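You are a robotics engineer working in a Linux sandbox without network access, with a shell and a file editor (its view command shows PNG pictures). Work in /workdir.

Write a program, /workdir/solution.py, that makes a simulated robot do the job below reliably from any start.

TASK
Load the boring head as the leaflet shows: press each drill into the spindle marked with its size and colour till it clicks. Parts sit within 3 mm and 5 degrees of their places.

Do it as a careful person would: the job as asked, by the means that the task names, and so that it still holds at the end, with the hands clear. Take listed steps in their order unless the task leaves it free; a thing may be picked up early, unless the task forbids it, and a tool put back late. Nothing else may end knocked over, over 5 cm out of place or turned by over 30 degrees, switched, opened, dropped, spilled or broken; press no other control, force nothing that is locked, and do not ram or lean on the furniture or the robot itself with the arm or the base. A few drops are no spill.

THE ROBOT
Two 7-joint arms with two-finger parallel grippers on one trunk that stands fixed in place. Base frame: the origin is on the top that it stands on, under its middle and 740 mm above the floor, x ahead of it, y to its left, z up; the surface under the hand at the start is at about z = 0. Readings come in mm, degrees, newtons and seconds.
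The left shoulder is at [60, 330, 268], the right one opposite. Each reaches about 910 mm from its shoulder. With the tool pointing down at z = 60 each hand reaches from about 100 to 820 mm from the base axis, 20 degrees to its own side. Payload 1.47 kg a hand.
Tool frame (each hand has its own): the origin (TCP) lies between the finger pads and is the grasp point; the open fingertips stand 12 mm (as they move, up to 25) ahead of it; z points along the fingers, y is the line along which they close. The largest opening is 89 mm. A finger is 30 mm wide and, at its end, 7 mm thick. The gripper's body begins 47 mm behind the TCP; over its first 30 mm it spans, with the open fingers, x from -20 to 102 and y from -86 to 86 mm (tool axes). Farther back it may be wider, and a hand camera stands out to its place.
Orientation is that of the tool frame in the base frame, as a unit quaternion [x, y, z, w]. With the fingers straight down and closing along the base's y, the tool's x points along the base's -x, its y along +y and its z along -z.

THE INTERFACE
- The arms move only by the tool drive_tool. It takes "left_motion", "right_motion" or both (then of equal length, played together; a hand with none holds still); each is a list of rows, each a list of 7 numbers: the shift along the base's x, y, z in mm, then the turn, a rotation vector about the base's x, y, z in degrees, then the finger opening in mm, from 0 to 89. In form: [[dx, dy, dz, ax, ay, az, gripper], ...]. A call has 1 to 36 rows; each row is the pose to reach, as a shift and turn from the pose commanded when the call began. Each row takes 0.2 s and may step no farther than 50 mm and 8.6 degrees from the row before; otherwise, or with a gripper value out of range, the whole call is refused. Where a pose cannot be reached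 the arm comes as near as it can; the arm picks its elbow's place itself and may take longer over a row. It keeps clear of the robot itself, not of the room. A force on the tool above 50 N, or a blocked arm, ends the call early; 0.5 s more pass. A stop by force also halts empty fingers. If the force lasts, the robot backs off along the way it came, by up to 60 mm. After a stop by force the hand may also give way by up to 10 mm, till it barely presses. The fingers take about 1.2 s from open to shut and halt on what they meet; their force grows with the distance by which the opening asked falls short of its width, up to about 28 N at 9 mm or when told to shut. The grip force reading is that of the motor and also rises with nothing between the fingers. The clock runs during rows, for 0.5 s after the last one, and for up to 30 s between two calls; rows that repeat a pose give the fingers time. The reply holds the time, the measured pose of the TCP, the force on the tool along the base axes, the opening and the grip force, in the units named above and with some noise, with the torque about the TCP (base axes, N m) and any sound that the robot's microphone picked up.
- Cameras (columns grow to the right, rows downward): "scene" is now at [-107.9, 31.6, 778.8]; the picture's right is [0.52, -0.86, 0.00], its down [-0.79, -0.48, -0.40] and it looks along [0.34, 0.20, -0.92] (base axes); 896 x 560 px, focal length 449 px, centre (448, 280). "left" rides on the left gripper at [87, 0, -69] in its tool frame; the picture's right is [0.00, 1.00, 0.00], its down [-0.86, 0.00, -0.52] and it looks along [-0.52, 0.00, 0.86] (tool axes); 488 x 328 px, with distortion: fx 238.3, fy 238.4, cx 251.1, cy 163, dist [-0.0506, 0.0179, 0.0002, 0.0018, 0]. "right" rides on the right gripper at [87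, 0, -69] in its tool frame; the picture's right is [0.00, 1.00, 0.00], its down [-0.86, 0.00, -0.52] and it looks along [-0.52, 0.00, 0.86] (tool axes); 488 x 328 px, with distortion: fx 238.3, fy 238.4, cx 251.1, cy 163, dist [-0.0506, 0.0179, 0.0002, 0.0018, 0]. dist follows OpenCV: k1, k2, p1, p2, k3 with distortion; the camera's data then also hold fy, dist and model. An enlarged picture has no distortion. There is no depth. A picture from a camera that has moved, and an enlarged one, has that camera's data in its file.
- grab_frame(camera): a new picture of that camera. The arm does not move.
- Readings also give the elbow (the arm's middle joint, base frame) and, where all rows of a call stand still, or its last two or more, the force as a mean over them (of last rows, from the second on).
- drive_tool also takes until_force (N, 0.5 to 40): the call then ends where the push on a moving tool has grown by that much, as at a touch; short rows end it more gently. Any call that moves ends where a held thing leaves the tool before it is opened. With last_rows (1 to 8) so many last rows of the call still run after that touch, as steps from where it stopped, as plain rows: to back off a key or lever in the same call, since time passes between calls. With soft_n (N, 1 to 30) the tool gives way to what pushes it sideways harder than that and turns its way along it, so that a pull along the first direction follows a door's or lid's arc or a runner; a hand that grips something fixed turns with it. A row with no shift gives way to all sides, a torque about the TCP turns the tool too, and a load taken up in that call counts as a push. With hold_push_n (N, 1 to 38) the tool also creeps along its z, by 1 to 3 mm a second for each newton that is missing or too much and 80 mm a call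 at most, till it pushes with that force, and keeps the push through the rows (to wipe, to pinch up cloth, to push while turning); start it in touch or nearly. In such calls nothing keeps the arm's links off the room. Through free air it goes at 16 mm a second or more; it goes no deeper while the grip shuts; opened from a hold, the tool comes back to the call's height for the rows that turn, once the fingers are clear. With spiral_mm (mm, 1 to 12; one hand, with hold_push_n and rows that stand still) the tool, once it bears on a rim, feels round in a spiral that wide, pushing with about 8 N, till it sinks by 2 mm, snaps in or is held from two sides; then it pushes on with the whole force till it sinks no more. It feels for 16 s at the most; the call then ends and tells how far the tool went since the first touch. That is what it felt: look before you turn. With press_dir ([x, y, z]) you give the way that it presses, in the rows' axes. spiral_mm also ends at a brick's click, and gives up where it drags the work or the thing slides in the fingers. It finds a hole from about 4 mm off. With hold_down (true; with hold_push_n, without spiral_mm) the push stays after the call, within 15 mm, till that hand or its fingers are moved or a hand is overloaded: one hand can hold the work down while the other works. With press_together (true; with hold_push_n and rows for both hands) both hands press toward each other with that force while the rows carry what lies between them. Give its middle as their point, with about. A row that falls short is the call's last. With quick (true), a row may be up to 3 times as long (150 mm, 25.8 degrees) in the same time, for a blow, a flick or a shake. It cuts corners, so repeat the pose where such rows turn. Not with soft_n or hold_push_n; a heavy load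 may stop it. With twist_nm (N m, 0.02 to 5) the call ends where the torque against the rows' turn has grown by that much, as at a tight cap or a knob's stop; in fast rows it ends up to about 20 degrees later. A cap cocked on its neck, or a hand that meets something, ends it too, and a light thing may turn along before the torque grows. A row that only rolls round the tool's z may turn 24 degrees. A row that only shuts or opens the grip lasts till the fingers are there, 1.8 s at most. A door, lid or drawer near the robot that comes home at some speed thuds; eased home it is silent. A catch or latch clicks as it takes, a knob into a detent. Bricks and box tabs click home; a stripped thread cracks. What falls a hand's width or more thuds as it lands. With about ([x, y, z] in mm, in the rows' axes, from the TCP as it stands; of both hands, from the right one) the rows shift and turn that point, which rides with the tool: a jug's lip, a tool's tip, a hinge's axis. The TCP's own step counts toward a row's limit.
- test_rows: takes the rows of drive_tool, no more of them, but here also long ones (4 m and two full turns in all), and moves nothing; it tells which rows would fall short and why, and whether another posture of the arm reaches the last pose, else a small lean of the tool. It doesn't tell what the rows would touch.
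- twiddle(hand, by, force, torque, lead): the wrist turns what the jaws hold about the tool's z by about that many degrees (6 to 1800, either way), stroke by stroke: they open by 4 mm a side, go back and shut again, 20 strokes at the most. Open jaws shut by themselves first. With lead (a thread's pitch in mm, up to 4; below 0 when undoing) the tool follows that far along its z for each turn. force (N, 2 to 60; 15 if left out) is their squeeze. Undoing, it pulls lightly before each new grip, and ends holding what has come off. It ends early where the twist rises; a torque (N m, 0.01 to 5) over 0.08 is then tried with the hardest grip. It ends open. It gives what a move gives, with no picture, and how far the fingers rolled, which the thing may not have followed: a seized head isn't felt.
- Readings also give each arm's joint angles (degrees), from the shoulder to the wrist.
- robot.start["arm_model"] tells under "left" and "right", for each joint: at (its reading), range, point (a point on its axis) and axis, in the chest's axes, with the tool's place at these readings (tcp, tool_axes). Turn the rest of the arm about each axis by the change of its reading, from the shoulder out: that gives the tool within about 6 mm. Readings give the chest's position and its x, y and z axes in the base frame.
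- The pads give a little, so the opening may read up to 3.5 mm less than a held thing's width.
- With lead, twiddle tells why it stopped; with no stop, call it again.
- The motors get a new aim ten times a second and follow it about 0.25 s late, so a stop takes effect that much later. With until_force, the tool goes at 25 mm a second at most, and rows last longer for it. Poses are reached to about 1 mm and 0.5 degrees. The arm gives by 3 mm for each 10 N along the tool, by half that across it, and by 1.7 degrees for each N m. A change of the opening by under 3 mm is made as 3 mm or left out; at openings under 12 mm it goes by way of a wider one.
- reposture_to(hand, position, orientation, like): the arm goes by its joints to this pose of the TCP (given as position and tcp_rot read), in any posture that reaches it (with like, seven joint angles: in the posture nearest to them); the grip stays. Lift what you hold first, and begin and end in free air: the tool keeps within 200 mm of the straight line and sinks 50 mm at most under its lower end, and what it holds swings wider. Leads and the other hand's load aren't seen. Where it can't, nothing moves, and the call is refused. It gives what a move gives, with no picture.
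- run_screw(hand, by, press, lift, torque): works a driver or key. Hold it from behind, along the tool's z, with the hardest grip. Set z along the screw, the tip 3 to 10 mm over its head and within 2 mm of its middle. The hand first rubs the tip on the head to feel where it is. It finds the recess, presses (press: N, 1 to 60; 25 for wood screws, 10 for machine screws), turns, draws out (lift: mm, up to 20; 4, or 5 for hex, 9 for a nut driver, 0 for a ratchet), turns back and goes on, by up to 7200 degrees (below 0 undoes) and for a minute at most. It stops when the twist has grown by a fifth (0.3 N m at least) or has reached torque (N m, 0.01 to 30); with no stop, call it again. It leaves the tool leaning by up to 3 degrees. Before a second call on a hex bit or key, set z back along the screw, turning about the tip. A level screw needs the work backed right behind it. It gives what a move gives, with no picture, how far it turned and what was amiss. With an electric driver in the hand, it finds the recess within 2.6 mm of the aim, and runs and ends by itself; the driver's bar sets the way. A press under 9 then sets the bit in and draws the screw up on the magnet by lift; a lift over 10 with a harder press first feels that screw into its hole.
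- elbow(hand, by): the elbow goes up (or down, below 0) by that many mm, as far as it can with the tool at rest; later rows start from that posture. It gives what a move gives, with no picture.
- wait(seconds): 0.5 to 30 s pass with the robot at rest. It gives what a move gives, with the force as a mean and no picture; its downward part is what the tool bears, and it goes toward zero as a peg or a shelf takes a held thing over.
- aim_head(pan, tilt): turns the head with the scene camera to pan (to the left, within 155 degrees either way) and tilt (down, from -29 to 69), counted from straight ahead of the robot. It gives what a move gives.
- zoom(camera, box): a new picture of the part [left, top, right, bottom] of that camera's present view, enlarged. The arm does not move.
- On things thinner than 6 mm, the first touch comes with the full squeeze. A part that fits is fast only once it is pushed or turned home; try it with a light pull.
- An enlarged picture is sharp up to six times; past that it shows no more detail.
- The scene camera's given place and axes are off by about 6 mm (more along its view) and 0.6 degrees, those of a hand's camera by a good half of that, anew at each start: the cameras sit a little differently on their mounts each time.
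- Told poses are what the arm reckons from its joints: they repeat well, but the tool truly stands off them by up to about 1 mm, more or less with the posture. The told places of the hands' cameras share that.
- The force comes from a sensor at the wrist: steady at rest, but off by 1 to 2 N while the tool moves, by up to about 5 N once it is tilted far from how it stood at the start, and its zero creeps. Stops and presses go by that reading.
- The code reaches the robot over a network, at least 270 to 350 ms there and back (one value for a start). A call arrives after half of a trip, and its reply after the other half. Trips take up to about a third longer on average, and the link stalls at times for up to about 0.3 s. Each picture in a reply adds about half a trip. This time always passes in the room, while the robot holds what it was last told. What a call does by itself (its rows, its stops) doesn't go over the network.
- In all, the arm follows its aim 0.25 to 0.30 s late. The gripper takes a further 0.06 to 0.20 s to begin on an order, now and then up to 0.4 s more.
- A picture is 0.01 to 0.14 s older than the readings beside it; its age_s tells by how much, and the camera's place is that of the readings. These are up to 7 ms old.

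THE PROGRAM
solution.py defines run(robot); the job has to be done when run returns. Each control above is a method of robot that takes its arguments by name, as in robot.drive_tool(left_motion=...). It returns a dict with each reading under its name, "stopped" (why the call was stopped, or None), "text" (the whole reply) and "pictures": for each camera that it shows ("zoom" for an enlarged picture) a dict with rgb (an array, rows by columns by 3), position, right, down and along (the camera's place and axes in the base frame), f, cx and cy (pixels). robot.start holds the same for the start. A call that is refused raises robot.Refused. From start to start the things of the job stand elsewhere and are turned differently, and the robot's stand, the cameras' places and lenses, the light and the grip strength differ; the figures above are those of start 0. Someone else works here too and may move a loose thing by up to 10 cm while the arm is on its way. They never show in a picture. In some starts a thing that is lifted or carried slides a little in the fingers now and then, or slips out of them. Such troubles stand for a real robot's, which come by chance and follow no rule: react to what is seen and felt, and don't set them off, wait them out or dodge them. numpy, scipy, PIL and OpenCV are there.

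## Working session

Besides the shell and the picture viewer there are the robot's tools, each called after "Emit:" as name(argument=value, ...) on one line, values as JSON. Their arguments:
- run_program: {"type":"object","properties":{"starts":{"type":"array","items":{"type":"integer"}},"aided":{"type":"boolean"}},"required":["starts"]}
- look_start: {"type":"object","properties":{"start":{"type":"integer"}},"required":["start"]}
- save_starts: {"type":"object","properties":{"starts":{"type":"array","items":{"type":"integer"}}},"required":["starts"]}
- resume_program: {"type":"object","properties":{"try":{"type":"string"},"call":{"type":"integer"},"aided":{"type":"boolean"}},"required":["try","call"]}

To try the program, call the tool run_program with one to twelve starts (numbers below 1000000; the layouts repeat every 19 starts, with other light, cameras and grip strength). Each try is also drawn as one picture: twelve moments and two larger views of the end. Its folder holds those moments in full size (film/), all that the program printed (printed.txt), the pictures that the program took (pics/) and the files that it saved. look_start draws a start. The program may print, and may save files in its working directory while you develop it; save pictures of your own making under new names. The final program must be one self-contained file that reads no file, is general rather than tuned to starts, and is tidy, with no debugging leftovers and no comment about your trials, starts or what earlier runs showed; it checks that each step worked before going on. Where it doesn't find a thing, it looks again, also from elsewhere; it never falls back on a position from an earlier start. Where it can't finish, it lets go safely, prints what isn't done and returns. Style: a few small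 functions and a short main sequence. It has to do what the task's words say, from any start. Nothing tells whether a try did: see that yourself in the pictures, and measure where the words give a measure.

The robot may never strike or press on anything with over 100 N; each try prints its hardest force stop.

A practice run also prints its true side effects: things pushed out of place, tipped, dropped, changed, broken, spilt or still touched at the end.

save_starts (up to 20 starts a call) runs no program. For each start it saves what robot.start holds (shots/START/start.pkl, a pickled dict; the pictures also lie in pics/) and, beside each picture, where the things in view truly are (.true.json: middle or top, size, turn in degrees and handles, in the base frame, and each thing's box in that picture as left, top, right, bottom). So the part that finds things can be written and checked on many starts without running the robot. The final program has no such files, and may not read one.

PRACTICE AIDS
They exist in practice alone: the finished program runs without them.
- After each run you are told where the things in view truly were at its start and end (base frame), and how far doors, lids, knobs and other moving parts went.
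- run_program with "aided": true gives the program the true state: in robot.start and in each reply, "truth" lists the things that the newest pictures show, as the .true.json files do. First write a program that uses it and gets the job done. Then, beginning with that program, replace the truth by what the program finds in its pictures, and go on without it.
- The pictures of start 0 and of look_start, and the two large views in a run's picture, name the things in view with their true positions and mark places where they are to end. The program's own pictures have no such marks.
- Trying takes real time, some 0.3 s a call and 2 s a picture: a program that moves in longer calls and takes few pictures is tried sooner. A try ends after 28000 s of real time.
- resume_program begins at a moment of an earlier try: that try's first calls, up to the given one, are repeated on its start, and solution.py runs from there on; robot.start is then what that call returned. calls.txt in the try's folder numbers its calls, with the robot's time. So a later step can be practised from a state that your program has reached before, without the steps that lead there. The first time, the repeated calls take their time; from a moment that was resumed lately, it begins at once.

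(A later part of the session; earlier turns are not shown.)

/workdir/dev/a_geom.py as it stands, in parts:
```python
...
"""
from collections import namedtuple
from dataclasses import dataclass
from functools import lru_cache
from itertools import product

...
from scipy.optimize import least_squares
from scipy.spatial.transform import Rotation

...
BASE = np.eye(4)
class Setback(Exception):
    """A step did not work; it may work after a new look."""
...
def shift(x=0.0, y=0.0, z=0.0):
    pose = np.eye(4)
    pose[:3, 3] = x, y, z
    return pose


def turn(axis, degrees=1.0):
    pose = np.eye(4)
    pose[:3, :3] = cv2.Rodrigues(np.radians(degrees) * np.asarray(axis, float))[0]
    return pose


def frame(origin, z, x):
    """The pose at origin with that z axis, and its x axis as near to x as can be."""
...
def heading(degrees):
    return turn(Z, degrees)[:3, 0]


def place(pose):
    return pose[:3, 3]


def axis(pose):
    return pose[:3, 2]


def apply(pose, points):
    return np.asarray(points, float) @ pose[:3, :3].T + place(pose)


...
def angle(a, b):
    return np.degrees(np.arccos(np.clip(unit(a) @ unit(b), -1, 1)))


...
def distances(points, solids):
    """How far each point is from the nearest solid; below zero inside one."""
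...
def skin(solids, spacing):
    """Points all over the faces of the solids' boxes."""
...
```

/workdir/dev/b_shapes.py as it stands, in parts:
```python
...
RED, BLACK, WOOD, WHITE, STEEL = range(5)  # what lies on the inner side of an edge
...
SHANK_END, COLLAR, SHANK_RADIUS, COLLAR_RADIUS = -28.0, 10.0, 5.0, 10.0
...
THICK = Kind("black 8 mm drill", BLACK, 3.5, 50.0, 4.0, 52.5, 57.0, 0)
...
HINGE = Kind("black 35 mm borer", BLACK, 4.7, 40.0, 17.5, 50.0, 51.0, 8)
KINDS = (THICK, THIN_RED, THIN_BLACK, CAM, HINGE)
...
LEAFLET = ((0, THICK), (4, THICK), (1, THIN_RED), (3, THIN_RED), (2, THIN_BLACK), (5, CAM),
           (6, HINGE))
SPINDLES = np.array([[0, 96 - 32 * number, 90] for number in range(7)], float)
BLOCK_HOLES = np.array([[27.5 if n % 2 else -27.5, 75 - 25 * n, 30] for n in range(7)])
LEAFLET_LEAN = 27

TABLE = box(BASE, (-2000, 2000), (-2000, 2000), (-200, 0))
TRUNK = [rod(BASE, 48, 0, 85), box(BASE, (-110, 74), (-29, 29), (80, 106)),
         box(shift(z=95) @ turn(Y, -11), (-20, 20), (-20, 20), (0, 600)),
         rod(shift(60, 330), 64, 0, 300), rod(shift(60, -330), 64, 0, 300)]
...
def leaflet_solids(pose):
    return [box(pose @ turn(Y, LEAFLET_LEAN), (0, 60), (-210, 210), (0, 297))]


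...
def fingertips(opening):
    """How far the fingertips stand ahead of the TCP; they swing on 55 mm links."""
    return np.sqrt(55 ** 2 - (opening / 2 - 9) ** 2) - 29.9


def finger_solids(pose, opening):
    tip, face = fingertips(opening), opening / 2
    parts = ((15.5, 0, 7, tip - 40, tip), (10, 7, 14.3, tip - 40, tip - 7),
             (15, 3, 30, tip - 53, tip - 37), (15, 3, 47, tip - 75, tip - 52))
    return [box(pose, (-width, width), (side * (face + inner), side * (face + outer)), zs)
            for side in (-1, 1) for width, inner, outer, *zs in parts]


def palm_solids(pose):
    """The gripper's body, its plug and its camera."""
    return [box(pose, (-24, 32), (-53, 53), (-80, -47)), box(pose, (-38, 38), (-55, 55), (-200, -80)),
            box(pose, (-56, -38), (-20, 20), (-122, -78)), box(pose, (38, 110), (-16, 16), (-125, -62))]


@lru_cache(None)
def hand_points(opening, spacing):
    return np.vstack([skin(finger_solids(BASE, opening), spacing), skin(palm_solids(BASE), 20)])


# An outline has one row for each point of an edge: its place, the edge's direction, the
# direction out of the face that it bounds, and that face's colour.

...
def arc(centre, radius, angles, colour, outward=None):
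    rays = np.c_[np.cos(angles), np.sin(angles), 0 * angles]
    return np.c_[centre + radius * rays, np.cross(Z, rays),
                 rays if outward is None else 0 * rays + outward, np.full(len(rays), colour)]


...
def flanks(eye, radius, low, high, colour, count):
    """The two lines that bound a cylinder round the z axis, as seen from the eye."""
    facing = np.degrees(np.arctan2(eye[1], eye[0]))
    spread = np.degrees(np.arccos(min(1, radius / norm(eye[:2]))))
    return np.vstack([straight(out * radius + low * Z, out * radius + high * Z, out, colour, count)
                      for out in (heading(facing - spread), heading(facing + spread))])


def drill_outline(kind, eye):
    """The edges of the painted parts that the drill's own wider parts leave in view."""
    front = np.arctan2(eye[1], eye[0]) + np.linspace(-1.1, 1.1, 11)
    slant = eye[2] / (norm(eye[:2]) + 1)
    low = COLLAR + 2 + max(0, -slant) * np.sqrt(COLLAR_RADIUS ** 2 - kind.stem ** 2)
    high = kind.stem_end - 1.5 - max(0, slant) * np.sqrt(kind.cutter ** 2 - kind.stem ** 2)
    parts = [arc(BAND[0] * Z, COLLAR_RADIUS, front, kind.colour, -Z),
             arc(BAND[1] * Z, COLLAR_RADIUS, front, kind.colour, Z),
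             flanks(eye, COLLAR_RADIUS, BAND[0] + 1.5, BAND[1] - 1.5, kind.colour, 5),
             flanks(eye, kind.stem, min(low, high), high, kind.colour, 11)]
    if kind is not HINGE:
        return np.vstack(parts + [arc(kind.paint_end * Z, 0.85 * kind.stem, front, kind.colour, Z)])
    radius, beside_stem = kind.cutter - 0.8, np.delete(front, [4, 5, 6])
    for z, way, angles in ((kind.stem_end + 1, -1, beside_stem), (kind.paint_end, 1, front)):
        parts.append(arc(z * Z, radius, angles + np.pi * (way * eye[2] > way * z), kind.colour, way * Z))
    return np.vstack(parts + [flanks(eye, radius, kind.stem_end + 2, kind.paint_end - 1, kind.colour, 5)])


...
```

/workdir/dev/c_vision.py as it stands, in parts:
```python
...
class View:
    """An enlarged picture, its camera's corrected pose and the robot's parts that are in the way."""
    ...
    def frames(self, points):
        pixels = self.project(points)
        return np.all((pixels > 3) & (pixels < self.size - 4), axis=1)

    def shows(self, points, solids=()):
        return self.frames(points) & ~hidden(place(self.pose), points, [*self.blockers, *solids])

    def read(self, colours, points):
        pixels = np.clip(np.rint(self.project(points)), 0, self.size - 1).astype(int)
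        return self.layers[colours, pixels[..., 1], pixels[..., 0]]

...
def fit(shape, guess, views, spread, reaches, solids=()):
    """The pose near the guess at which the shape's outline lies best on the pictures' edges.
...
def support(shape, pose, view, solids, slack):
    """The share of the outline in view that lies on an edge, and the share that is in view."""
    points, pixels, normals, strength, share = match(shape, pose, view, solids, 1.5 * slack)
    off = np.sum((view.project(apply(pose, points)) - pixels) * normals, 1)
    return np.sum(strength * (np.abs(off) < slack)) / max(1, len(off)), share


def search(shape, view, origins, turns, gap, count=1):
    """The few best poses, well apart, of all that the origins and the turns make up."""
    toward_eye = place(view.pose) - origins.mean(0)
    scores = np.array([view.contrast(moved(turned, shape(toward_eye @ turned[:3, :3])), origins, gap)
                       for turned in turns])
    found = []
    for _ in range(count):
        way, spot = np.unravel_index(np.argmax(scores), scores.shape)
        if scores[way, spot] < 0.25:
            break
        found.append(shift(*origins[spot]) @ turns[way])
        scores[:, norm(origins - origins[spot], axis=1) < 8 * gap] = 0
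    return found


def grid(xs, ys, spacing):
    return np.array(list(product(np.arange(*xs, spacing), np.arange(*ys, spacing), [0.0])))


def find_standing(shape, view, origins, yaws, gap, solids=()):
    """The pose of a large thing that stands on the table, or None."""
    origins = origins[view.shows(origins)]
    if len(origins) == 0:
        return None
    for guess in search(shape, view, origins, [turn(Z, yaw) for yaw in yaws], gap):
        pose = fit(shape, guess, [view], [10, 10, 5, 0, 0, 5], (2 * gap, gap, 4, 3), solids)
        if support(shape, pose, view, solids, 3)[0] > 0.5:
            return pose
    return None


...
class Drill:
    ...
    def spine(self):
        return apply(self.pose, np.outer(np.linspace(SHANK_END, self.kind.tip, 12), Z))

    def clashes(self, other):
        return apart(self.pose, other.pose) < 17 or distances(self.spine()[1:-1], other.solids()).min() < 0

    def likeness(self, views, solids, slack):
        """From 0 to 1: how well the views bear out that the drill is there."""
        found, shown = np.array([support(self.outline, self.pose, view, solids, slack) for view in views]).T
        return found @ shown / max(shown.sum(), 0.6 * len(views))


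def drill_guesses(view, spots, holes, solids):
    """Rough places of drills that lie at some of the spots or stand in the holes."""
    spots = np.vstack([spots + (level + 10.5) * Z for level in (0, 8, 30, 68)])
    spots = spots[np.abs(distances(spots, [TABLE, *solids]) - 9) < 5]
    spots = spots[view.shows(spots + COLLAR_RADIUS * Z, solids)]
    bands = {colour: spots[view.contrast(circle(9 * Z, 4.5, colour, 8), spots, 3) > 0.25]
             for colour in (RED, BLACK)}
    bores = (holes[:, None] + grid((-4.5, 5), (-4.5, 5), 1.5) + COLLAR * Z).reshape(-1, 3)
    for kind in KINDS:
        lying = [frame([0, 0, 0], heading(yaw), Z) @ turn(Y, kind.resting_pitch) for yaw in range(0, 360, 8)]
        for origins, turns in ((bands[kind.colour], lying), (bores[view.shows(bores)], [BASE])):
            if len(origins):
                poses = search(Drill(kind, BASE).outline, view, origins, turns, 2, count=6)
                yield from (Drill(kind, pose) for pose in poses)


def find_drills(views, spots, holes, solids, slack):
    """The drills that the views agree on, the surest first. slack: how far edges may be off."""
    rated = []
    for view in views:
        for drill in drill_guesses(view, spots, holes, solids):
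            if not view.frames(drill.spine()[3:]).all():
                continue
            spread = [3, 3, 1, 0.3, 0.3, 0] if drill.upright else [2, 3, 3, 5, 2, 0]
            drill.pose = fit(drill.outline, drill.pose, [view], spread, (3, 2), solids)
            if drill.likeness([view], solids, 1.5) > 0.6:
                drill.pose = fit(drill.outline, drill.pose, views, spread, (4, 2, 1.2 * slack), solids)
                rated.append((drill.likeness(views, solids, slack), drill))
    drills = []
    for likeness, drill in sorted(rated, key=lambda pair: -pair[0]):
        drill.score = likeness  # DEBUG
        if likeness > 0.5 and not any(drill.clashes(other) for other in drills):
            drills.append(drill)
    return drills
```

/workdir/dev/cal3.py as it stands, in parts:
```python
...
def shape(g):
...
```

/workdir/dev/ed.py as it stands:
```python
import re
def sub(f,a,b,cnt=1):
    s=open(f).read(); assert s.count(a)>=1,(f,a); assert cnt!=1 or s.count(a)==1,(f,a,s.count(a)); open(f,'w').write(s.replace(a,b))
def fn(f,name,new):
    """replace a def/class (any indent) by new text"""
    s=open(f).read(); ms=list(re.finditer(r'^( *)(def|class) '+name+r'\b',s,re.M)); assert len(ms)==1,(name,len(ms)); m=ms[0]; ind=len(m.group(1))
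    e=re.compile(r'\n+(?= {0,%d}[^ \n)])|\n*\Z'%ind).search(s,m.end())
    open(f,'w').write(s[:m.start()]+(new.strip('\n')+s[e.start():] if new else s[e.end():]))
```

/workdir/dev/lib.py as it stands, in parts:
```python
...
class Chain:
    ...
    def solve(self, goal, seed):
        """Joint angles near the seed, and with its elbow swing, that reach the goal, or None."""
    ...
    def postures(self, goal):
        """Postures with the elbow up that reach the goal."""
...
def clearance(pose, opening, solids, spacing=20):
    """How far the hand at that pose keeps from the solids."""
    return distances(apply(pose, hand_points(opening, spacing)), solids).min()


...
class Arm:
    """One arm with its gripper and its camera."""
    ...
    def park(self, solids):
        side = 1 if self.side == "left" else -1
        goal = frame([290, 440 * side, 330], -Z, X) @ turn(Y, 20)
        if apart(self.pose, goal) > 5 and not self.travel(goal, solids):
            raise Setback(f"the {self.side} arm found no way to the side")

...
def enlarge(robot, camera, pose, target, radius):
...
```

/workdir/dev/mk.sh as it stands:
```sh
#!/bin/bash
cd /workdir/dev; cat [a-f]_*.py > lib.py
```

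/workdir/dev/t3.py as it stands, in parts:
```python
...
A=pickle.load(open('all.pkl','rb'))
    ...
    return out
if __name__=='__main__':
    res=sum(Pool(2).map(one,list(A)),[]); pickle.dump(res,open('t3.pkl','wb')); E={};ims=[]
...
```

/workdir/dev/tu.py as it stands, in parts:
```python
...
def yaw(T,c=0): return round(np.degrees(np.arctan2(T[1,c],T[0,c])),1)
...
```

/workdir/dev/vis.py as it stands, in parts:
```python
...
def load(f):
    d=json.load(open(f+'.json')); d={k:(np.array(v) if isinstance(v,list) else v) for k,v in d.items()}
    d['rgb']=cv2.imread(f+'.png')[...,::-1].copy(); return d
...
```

View /workdir/dev/s.png

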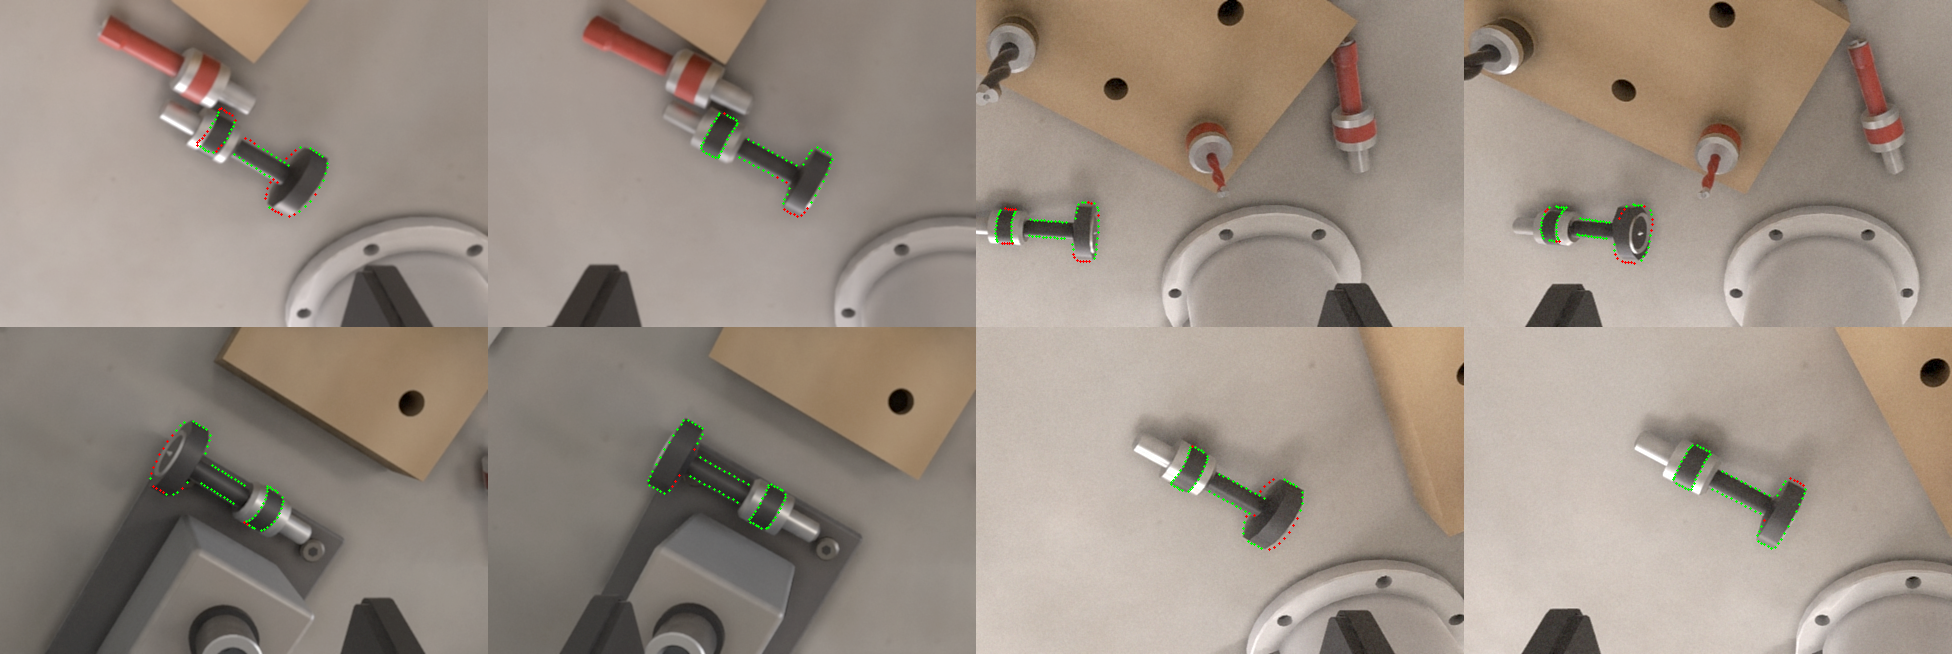

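```bash
cd /workdir/dev; grep -h -m3 -i "heard" ../runs/005_start8/printed.txt | cut -c1-400; python3 - <<'E'
from ed import *
sub('b_shapes.py','''    radius, beside_stem = kind.cutter - 0.8, np.delete(front, [4, 5, 6])
    for z, way, angles in ((kind.stem_end + 1, -1, beside_stem), (kind.paint_end, 1, front)):
        parts.append(arc(z * Z, radius, angles + np.pi * (way * eye[2] > way * z), kind.colour, way * Z))
    return np.vstack(parts + [flanks(eye, radius, kind.stem_end + 2, kind.paint_end - 1, kind.colour, 5)])
''','''    for z, way, angles in ((kind.stem_end + 1, -1, np.delete(front, [4, 5, 6])), (kind.paint_end, 1, front)):
        face_shows = way * eye[2] > way * z
        parts.append(arc(z * Z, 0.83 * kind.cutter, angles + np.pi * face_shows, kind.colour, way * Z))
    return np.vstack(parts)
''')
fn('b_shapes.py','hand_points','''
def hand_points(opening, spacing):
    """Points all over the hand, in the tool's frame; spacing holds for the fingers' ends."""
    parts = finger_solids(BASE, opening) + palm_solids(BASE)
    return np.vstack([skin([part], spacing if place(part.pose)[2] > -13 else 16) for part in parts])
''')
fn('c_vision.py','find_drills','''
def find_drills(views, spots, holes, solids, slack, least):
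    """The drills that the views agree on, the surest first. slack: how far edges may be off."""
    rated = []
    for view in views:
        for drill in drill_guesses(view, spots, holes, solids):
            spread = [3, 3, 0.3, 0.2, 0.2, 0] if drill.upright else [2, 3, 3, 5, 2, 0]
            drill.pose = fit(drill.outline, drill.pose, [view], spread, (3, 2), solids)
            if drill.likeness([view], solids, 1.5) > 0.55:
                drill.pose = fit(drill.outline, drill.pose, views, spread, (4, 2, 1.2 * slack), solids)
                rated.append((drill.likeness(views, solids, slack), drill))
    drills = []
    for likeness, drill in sorted(rated, key=lambda pair: -pair[0]):
        drill.score = likeness  # DEBUG
        if likeness > least and not any(drill.clashes(other) for other in drills):
            drills.append(drill)
    return drills
''')
fn('c_vision.py','likeness','''
    def likeness(self, views, solids, slack):
        """From 0 to about 1: how well the views bear out that the drill is there."""
        found, shown = np.array([support(self.outline, self.pose, view, solids, slack) for view in views]).T
        best = 0.88 if self.kind is HINGE else 1  # its head is not quite round
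        return found @ shown / max(shown.sum(), 0.6 * len(views)) / best
''')
E
cat > e_bench.py <<'E'
# ---------------------------------------------------------------- knowing where things are

class Bench:
    """The two arms, and what they have found on the table."""

    def __init__(self, robot):
        self.robot = robot
        self.left, self.right = Arm(robot, "left"), Arm(robot, "right")
        self.left.other, self.right.other = self.right, self.left
        self.head = self.block = self.leaflet = None
        self.loose = []  # drills on the table or in the block
        self.inserted = {}  # drills in the head, by spindle
        self.bare = []  # places with nothing near them

    def supports(self):
        things = ((head_solids, self.head), (block_solids, self.block))
        return [solid for shape, pose in things if pose is not None for solid in shape(pose)]

    def screen(self):
        return [] if self.leaflet is None else leaflet_solids(self.leaflet)

    def solids(self, without=None):
        drills = [drill for drill in (*self.loose, *self.inserted.values()) if drill is not without]
        return self.supports() + self.screen() + [solid for drill in drills for solid in drill.solids()]

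    def missing(self):
        found = Counter(drill.kind for drill in (*self.loose, *self.inserted.values()))
        return Counter(kind for _, kind in LEAFLET) - found

    def look(self, points, radius, arm, slanted=False):
        """Two views of the points by that arm's camera, or else by the other's."""
        for arm in (arm, arm.other):
            arm.other.park(self.solids())
            views = arm.look(points, radius, self.solids(), self.supports() + self.screen(), slanted)
            if views:
                return views
        return []

    def survey(self):
        """Find the leaflet, the head, the block and all loose drills anew."""
        for arm in (self.left, self.right):
            arm.park(self.solids())
        self.robot.aim_head(pan=0, tilt=60)
        whole = View(self.robot.grab_frame(camera="scene")["pictures"]["scene"], BASE, TRUNK)
        near = View(enlarge(self.robot, "scene", whole.pose, [250, 20, 0], 300), BASE, TRUNK)
        self.leaflet = on_table(find_standing(leaflet_outline, whole, range(-60, 61, 3), 12, 12))
        seen_block = find_standing(block_outline, near, range(-90, 90, 6), 8, 8)
        self.block = on_table(seen_block)
        if self.head is None:
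            self.locate_head(near)
        self.locate_block()
        if seen_block is not None:
            near.pose = shift(*(place(self.block) - place(seen_block))) @ near.pose
        near.blockers = TRUNK + self.screen()
        self.bare = bare_places(near)
        self.take_stock(near)

    def sightings(self, shape, yaws, spacing, gap):
        """Where the hands' cameras find a large thing, from one place after another."""
        for spot in ([250, 250, 120], [250, -150, 120], [250, 50, 120], [350, 400, 120], [350, -350, 120]):
            for view in self.look(np.array([spot]), 300, self.left if spot[1] > 0 else self.right):
                yield on_table(find_standing(shape, view, yaws, spacing, gap))

    def locate_head(self, view):
        hunt = (range(-30, 31, 3), 5, 3.5)
        for rough in chain([on_table(find_standing(head_outline, view, *hunt))], self.sightings(head_outline, *hunt)):
            self.head = rough
            views = [] if rough is None else self.look(apply(rough, SPINDLES + 5 * Z), 125, self.left)
            if views:
                rough = fit(head_outline, rough, views, [10, 10, 0, 0, 0, 2], (14, 7, 3))
                self.head = fit(bore_outline, rough, views, [5, 5, 0.5, 0, 0, 1], (4, 2, 1))
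                log("head", place(self.head), yaw(self.head), [support(bore_outline, self.head, v, [], 0.7) for v in views])  # DEBUG
                if min(support(bore_outline, self.head, view, [], 0.7)[0] for view in views) > 0.87:
                    return
        self.head = None
        raise Setback("the boring head was not found")

    def locate_block(self):
        for rough in chain([self.block], self.sightings(block_outline, range(-90, 90, 6), 8, 8)):
            self.block = rough
            views = [] if rough is None else self.look(apply(rough, BLOCK_HOLES + 5 * Z), 125, self.right)
            if views:
                self.block = fit(block_outline, rough, views, [10, 10, 0, 0, 0, 3], (16, 8, 4, 2, 1))
                log("block", place(self.block), yaw(self.block), [support(block_outline, self.block, v, [], 1.5) for v in views])  # DEBUG
                if min(support(block_outline, self.block, view, [], 1.5)[0] for view in views) > 0.45:
                    return
        raise Setback("the drill block was not found")

    def take_stock(self, view):
        """Look closely at what seems a drill in the view, then all over the table, till none is missing."""
        holes, spots = apply(self.block, BLOCK_HOLES), grid(*WORK_AREA, 3)
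        places = [drill.spine() for drill in find_drills([view], spots, holes, self.supports(), 1.2, 0.5)]
        log("scene", [(d.kind.name[:9], round(d.score, 2), place(d.pose).round()) for d in find_drills([view], spots, holes, self.supports(), 1.2, 0.5)])  # DEBUG
        spots = grid(*WORK_AREA, 110) + 30 * Z
        places += list(spots[np.argsort(norm(spots - place(self.block), axis=1)), None])
        self.loose = []
        for points in places:
            if self.missing() and not any(norm(d.spine().mean(0) - points.mean(0)) < 15 for d in self.loose):
                self.inspect(points)

    def inspect(self, points):
        """Add the drills that a close look at the points shows whole."""
        points = points + Z * max(0, 15 - distances(points, self.supports()).min())
        views = self.look(points, 90, self.right, slanted=np.ptp(points[:, 2]) > 50)
        spots = grid((-150, 150), (-150, 150), 2.5) + points.mean(0) * [1, 1, 0]
        for drill in find_drills(views, spots, apply(self.block, BLOCK_HOLES), self.supports(), 0.6, 0.7):
            log("  seen", drill.kind.name, round(drill.score, 2), drill.spine().mean(0), axis(drill.pose), all(view.frames(drill.spine()).all() for view in views))  # DEBUG
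            if all(view.frames(drill.spine()).all() for view in views):
                self.loose = [other for other in self.loose if not drill.clashes(other)] + [drill]


def on_table(pose):
    return None if pose is None else shift(z=-place(pose)[2]) @ pose


def bare_places(view):
    """Places in the right hand's easy reach where the view shows only table, the widest first."""
    spots = grid(*WORK_AREA, 3)
    light = np.array([view.read(WHITE, spots + 3 * way) for way in (X, -X, Y, -Y)])
    marks = spots[(np.ptp(light, axis=0) > 0.22 * light.max(0)) | ~view.shows(spots)]
    places = grid((120, 460), (-420, 100), 20)
    places = places[np.abs(norm(places - [60, -330, 0], axis=1) - 390) < 160]
    room = cKDTree(marks).query(places)[0]
    return places[np.argsort(-room)[:np.sum(room > 45)]]


# ---------------------------------------------------------------- choosing a grip

Grip = namedtuple("Grip", "pose width opening")
LEANS = ((0, 0), (0, 12), (0, -12), (0, 20), (0, -20), (20, 0), (-20, 0), (35, 0), (-35, 0))


def grips_across(drill, along, width, yaw=0, leans=LEANS):
    """Grips from above on a lying drill's point at `along`, each with how awkward it is."""
    contact, floor = apply(drill.pose, along * Z), place(drill.pose)[2] - COLLAR_RADIUS - 1
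    for flip, aside, (pitch, roll), gap in product((0, 180), (0, -8, 8, -12, 12), leans, (12, 6)):
        opening = min(89, width + gap)
        pose = (frame(contact, -Z, axis(drill.pose)) @ turn(Z, yaw + flip) @ turn(X, roll) @ turn(Y, pitch)
                @ shift(aside, 0, 6 - fingertips(width)))
        lowest = min(apply(pose, hand_points(size, 20))[:, 2].min() for size in (width, opening))
        rise = max(0, floor + 2 - lowest)
        pose = pose @ shift(z=-rise)
        if rise < 2 and clearance(pose, width + 3, drill.solids(), 4) > (-3 if yaw else 1):
            yield Grip(pose, width, opening), (abs(pitch) + abs(roll) + abs(aside)) / 20 + rise / 2 + (gap < 9)


def shank_grips(drill):
    """Grips from which the other hand can take the drill over."""
    return grips_across(drill, SHANK_END + 8.5, 2 * SHANK_RADIUS, leans=LEANS[:3])


def any_grips(drill):
    """Grips by the shank, the collar, the cutter or the two ends."""
    kind = drill.kind
    yield from grips_across(drill, SHANK_END + 8.5, 2 * SHANK_RADIUS)
    yield from grips_across(drill, 0, 2 * COLLAR_RADIUS)
    ends = grips_across(drill, (kind.tip + SHANK_END) / 2, kind.tip - SHANK_END, 90, LEANS[:1] + LEANS[5:7])
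    for grip, cost in chain(grips_across(drill, kind.tip - 7, 2 * kind.cutter), ends):
        yield grip, cost + 1


def tip_grip(drill, camera_side):
    """The grip from the tip's side: on the collar, or on a head too wide for the fingers to pass."""
    kind = drill.kind
    width, reach = (2 * kind.cutter, kind.stem_end - 10) if kind is HINGE else (2 * COLLAR_RADIUS, -4)
    origin = apply(drill.pose, (reach + fingertips(width)) * Z)
    return Grip(frame(origin, -axis(drill.pose), camera_side), width, width + 16)


def tip_grips(drill):
    return [(tip_grip(drill, heading(yaw)), abs(yaw + 90) / 180) for yaw in range(-270, 90, 30)]


def ranked(grips, solids, least):
    """Those of the grips that keep at least that far from the solids, the best first."""
    rated = []
    for grip, cost in grips:
        near = [solid for solid in TRUNK + solids if distances(place(grip.pose)[None], [solid]) < 200]
        room = min(clearance(grip.pose, size, near, 4) for size in (grip.opening, grip.width))
        if room > least:
            rated.append((cost - min(room, 4), grip))
    return [grip for _, grip in sorted(rated, key=lambda pair: pair[0])]


E
sed -i 's/^from collections import namedtuple/from collections import Counter, namedtuple/; s/^from itertools import product/from itertools import chain, product/; s/^from scipy.spatial.transform import Rotation/from scipy.spatial import cKDTree\nfrom scipy.spatial.transform import Rotation/' a_geom.py
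python3 - <<'E'
from ed import *
fn('c_vision.py','find_standing','''
def find_standing(shape, view, yaws, spacing, gap):
    """The pose of a large thing that stands on the table, or None."""
    origins = grid((50, 700), (-450, 550), spacing)
    origins = origins[view.shows(origins)]
    for guess in search(shape, view, origins, [turn(Z, yaw) for yaw in yaws], gap):
        pose = fit(shape, guess, [view], [10, 10, 5, 0, 0, 5], (2 * gap, gap, 4, 3))
        if support(shape, pose, view, [], 3)[0] > 0.5:
            return pose
    return None
''')
sub('c_vision.py','''    toward_eye = place''','''    if len(origins) == 0:
        return []
    toward_eye = place''')
sub('c_vision.py','''            if len(origins):
                poses = search(Drill(kind, BASE).outline, view, origins, turns, 2, count=6)
                yield from (Drill(kind, pose) for pose in poses)''','''            for pose in search(Drill(kind, BASE).outline, view, origins, turns, 2, count=6):
                yield Drill(kind, pose)''')
sub('c_vision.py','origins = origins[view.shows(origins)]\n    for guess','origins = origins[view.frames(origins)]\n    for guess')
sub('b_shapes.py','LEAFLET_LEAN = 27\n','LEAFLET_LEAN = 27\nWORK_AREA = ((-30, 600), (-500, 520))\n')
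E
./mk.sh
cat > t6.py <<'E'
from t3 import *
res=pickle.load(open('t3.pkl','rb'))
class Fake:
    class Refused(Exception): pass
    def __init__(s,st): s.start=st
def world(n):
    d=A[n]; b=Bench(Fake(d['start'])); b.head,b.block,b.leaflet=d['head'],d['block'],d['leaflet']
    for m,k,t,R,dt in res:
        if m==n:
            for x,e,i in R:
                if i and norm(e)<3 and x.kind.name!=THICK.name: b.loose.append(Drill([q for q in KINDS if q.name==x.kind.name][0],x.pose))
    b.inserted={k:Drill(kind,b.head@shift(*SPINDLES[k])@shift(z=10)) for k,kind in LEAFLET[:2]}
    return b
def reach(a,g,sol):
    for q in a.chain.postures(g.pose@shift(z=-80)):
        if a.chain.solve(g.pose,q) is not None: return True
def w(n):
    b=world(n); o=f'{n} L{n%19}:'
    for x in sorted(b.loose,key=lambda x:KINDS.index(x.kind)):
        sol=b.solids(x); t0=time.time()
        for nm,gen,a in ((('tip',tip_grips,b.left),) if x.upright else (('S',shank_grips,b.right),('ANY',any_grips,b.right),('LEFT',any_grips,b.left))):
            g=next((g for g in ranked(gen(x),sol,1) if reach(a,g,sol)),None)
            if g: o+=f' | {x.kind.name[:8]} {nm} w{g.width:.0f}/{g.opening:.0f} t{angle(axis(g.pose),-Z):.0f} c{clearance(g.pose,g.opening,TRUNK+sol,4):.1f}'; break
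        else: o+=f' | {x.kind.name[:8]} NONE {place(x.pose)}'
        b.loose.remove(x)
    return o
if __name__=='__main__':
    for o in Pool(2).map(w,list(A)): print(o)
E
time python3 t6.py
```

```text
38.8 left [320.1 236.  120. ] err [0.1 0.  0. ] 0.3 F [-2.5, -4.3, 10.0] w 20.1 27.7 q [ 38 -31 -20 163 -14  47 -60] None ['heard: snap']
75.5 left [320.3 105.8 114. ] err None None F [-12.1, 6.5, 32.6] w 19.5 27.7 q [ 50 -14  -9 152  -3  42 -47] None ['heard: snap', 'stops so far: 1, the hardest at 55 N']
38 L0: | red 5 mm S w10/22 t0 c11.7 | red 5 mm S w10/22 t0 c25.2 | red 15 m S w10/22 t0 c22.0 | black 35 ANY w35/47 t0 c18.9
39 L1: | red 5 mm ANY w5/17 t0 c22.5 | red 5 mm S w10/22 t12 c3.0 | black 5  ANY w5/17 t0 c9.9 | red 15 m ANY w15/27 t0 c12.1 | black 35 ANY w20/32 t12 c38.3
40 L2: | red 5 mm ANY w5/11 t0 c2.0 | red 5 mm ANY w10/22 t20 c14.7 | black 5  ANY w69/81 t0 c5.1 | red 15 m S w10/22 t12 c22.0 | black 35 S w10/16 t12 c4.6
41 L3: | red 5 mm S w10/22 t0 c12.2 | red 5 mm ANY w69/81 t0 c9.0 | black 5  ANY w20/32 t0 c5.9 | red 15 m S w10/22 t0 c11.9 | black 35 ANY w35/47 t0 c31.5
42 L4: | red 5 mm ANY w69/81 t0 c6.8 | red 5 mm ANY w20/26 t12 c3.5 | black 5  S w10/22 t0 c2.1 | red 15 m S w10/22 t0 c12.2 | black 35 ANY w20/32 t12 c5.0
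43 L5: | red 5 mm ANY w20/32 t0 c18.0 | red 5 mm S w10/16 t12 c3.3 | black 5  ANY w20/32 t0 c16.2 | red 15 m S w10/16 t0 c2.4 | black 35 ANY w35/47 t0 c6.9
44 L6: | red 5 mm S w10/22 t12 c23.5 | red 5 mm S w10/22 t0 c4.3 | black 5  S w10/22 t12 c5.5 | red 15 m ANY w20/32 t0 c5.8 | black 35 ANY w79/89 t0 c11.1
45 L7: | red 5 mm S w10/22 t0 c42.4 | red 5 mm S w10/22 t0 c13.9 | black 5  S w10/22 t0 c3.8 | red 15 m S w10/22 t0 c53.5 | black 35 ANY w79/89 t0 c4.5
46 L8: | red 5 mm ANY w20/32 t12 c14.6 | red 5 mm NONE [321.7  -35.01  10.34] | black 5  S w10/22 t0 c7.2 | red 15 m S w10/22 t0 c12.9 | black 35 ANY w35/47 t0 c3.3
47 L9: | red 5 mm ANY w5/17 t0 c4.4 | red 5 mm ANY w20/32 t12 c4.9 | black 5  S w10/16 t0 c2.7 | red 15 m ANY w20/32 t0 c10.7 | black 35 ANY w79/89 t0 c2.0
48 L10: | red 5 mm S w10/22 t0 c44.6 | red 5 mm S w10/22 t0 c22.7 | black 5  ANY w69/81 t0 c6.0 | red 15 m S w10/22 t0 c55.2 | black 35 ANY w35/47 t20 c7.7
49 L11: | red 5 mm ANY w5/17 t0 c8.4 | red 5 mm S w10/16 t0 c3.4 | black 5  S w10/16 t0 c1.3 | red 15 m S w10/22 t0 c9.1 | black 35 S w10/22 t0 c10.2
50 L12: | red 5 mm S w10/22 t0 c39.4 | red 5 mm ANY w20/26 t0 c2.6 | black 5  S w10/22 t0 c68.2 | red 15 m S w10/22 t0 c16.9 | black 35 S w10/22 t0 c1.5
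51 L13: | red 5 mm tip w20/36 t0 c4.6 | red 5 mm ANY w10/22 t20 c2.7 | black 5  S w10/22 t0 c12.4 | red 15 m ANY w10/22 t35 c7.4 | black 35 ANY w20/32 t20 c18.3
52 L14: | red 5 mm S w10/22 t0 c53.4 | red 5 mm ANY w20/32 t0 c10.0 | black 5  ANY w69/81 t0 c2.2 | red 15 m ANY w75/87 t20 c14.1
53 L15:
54 L16: | red 5 mm S w10/22 t0 c12.0 | red 5 mm S w10/22 t0 c4.0 | black 5  ANY w20/32 t35 c14.8 | red 15 m S w10/16 t12 c1.6 | black 35 S w10/22 t0 c8.1
55 L17: | red 5 mm S w10/22 t0 c4.7 | red 5 mm S w10/22 t0 c25.3 | black 5  ANY w20/32 t20 c17.2 | red 15 m S w10/22 t0 c15.1 | black 35 ANY w35/47 t0 c13.3
56 L18: | red 5 mm ANY w20/32 t20 c7.7 | red 5 mm S w10/22 t0 c17.5 | black 5  ANY w5/17 t12 c26.4 | red 15 m S w10/22 t0 c47.9 | black 35 ANY w35/47 t12 c10.9
real	0m53.935s
user	1m44.353s
sys	0m0.496s
```

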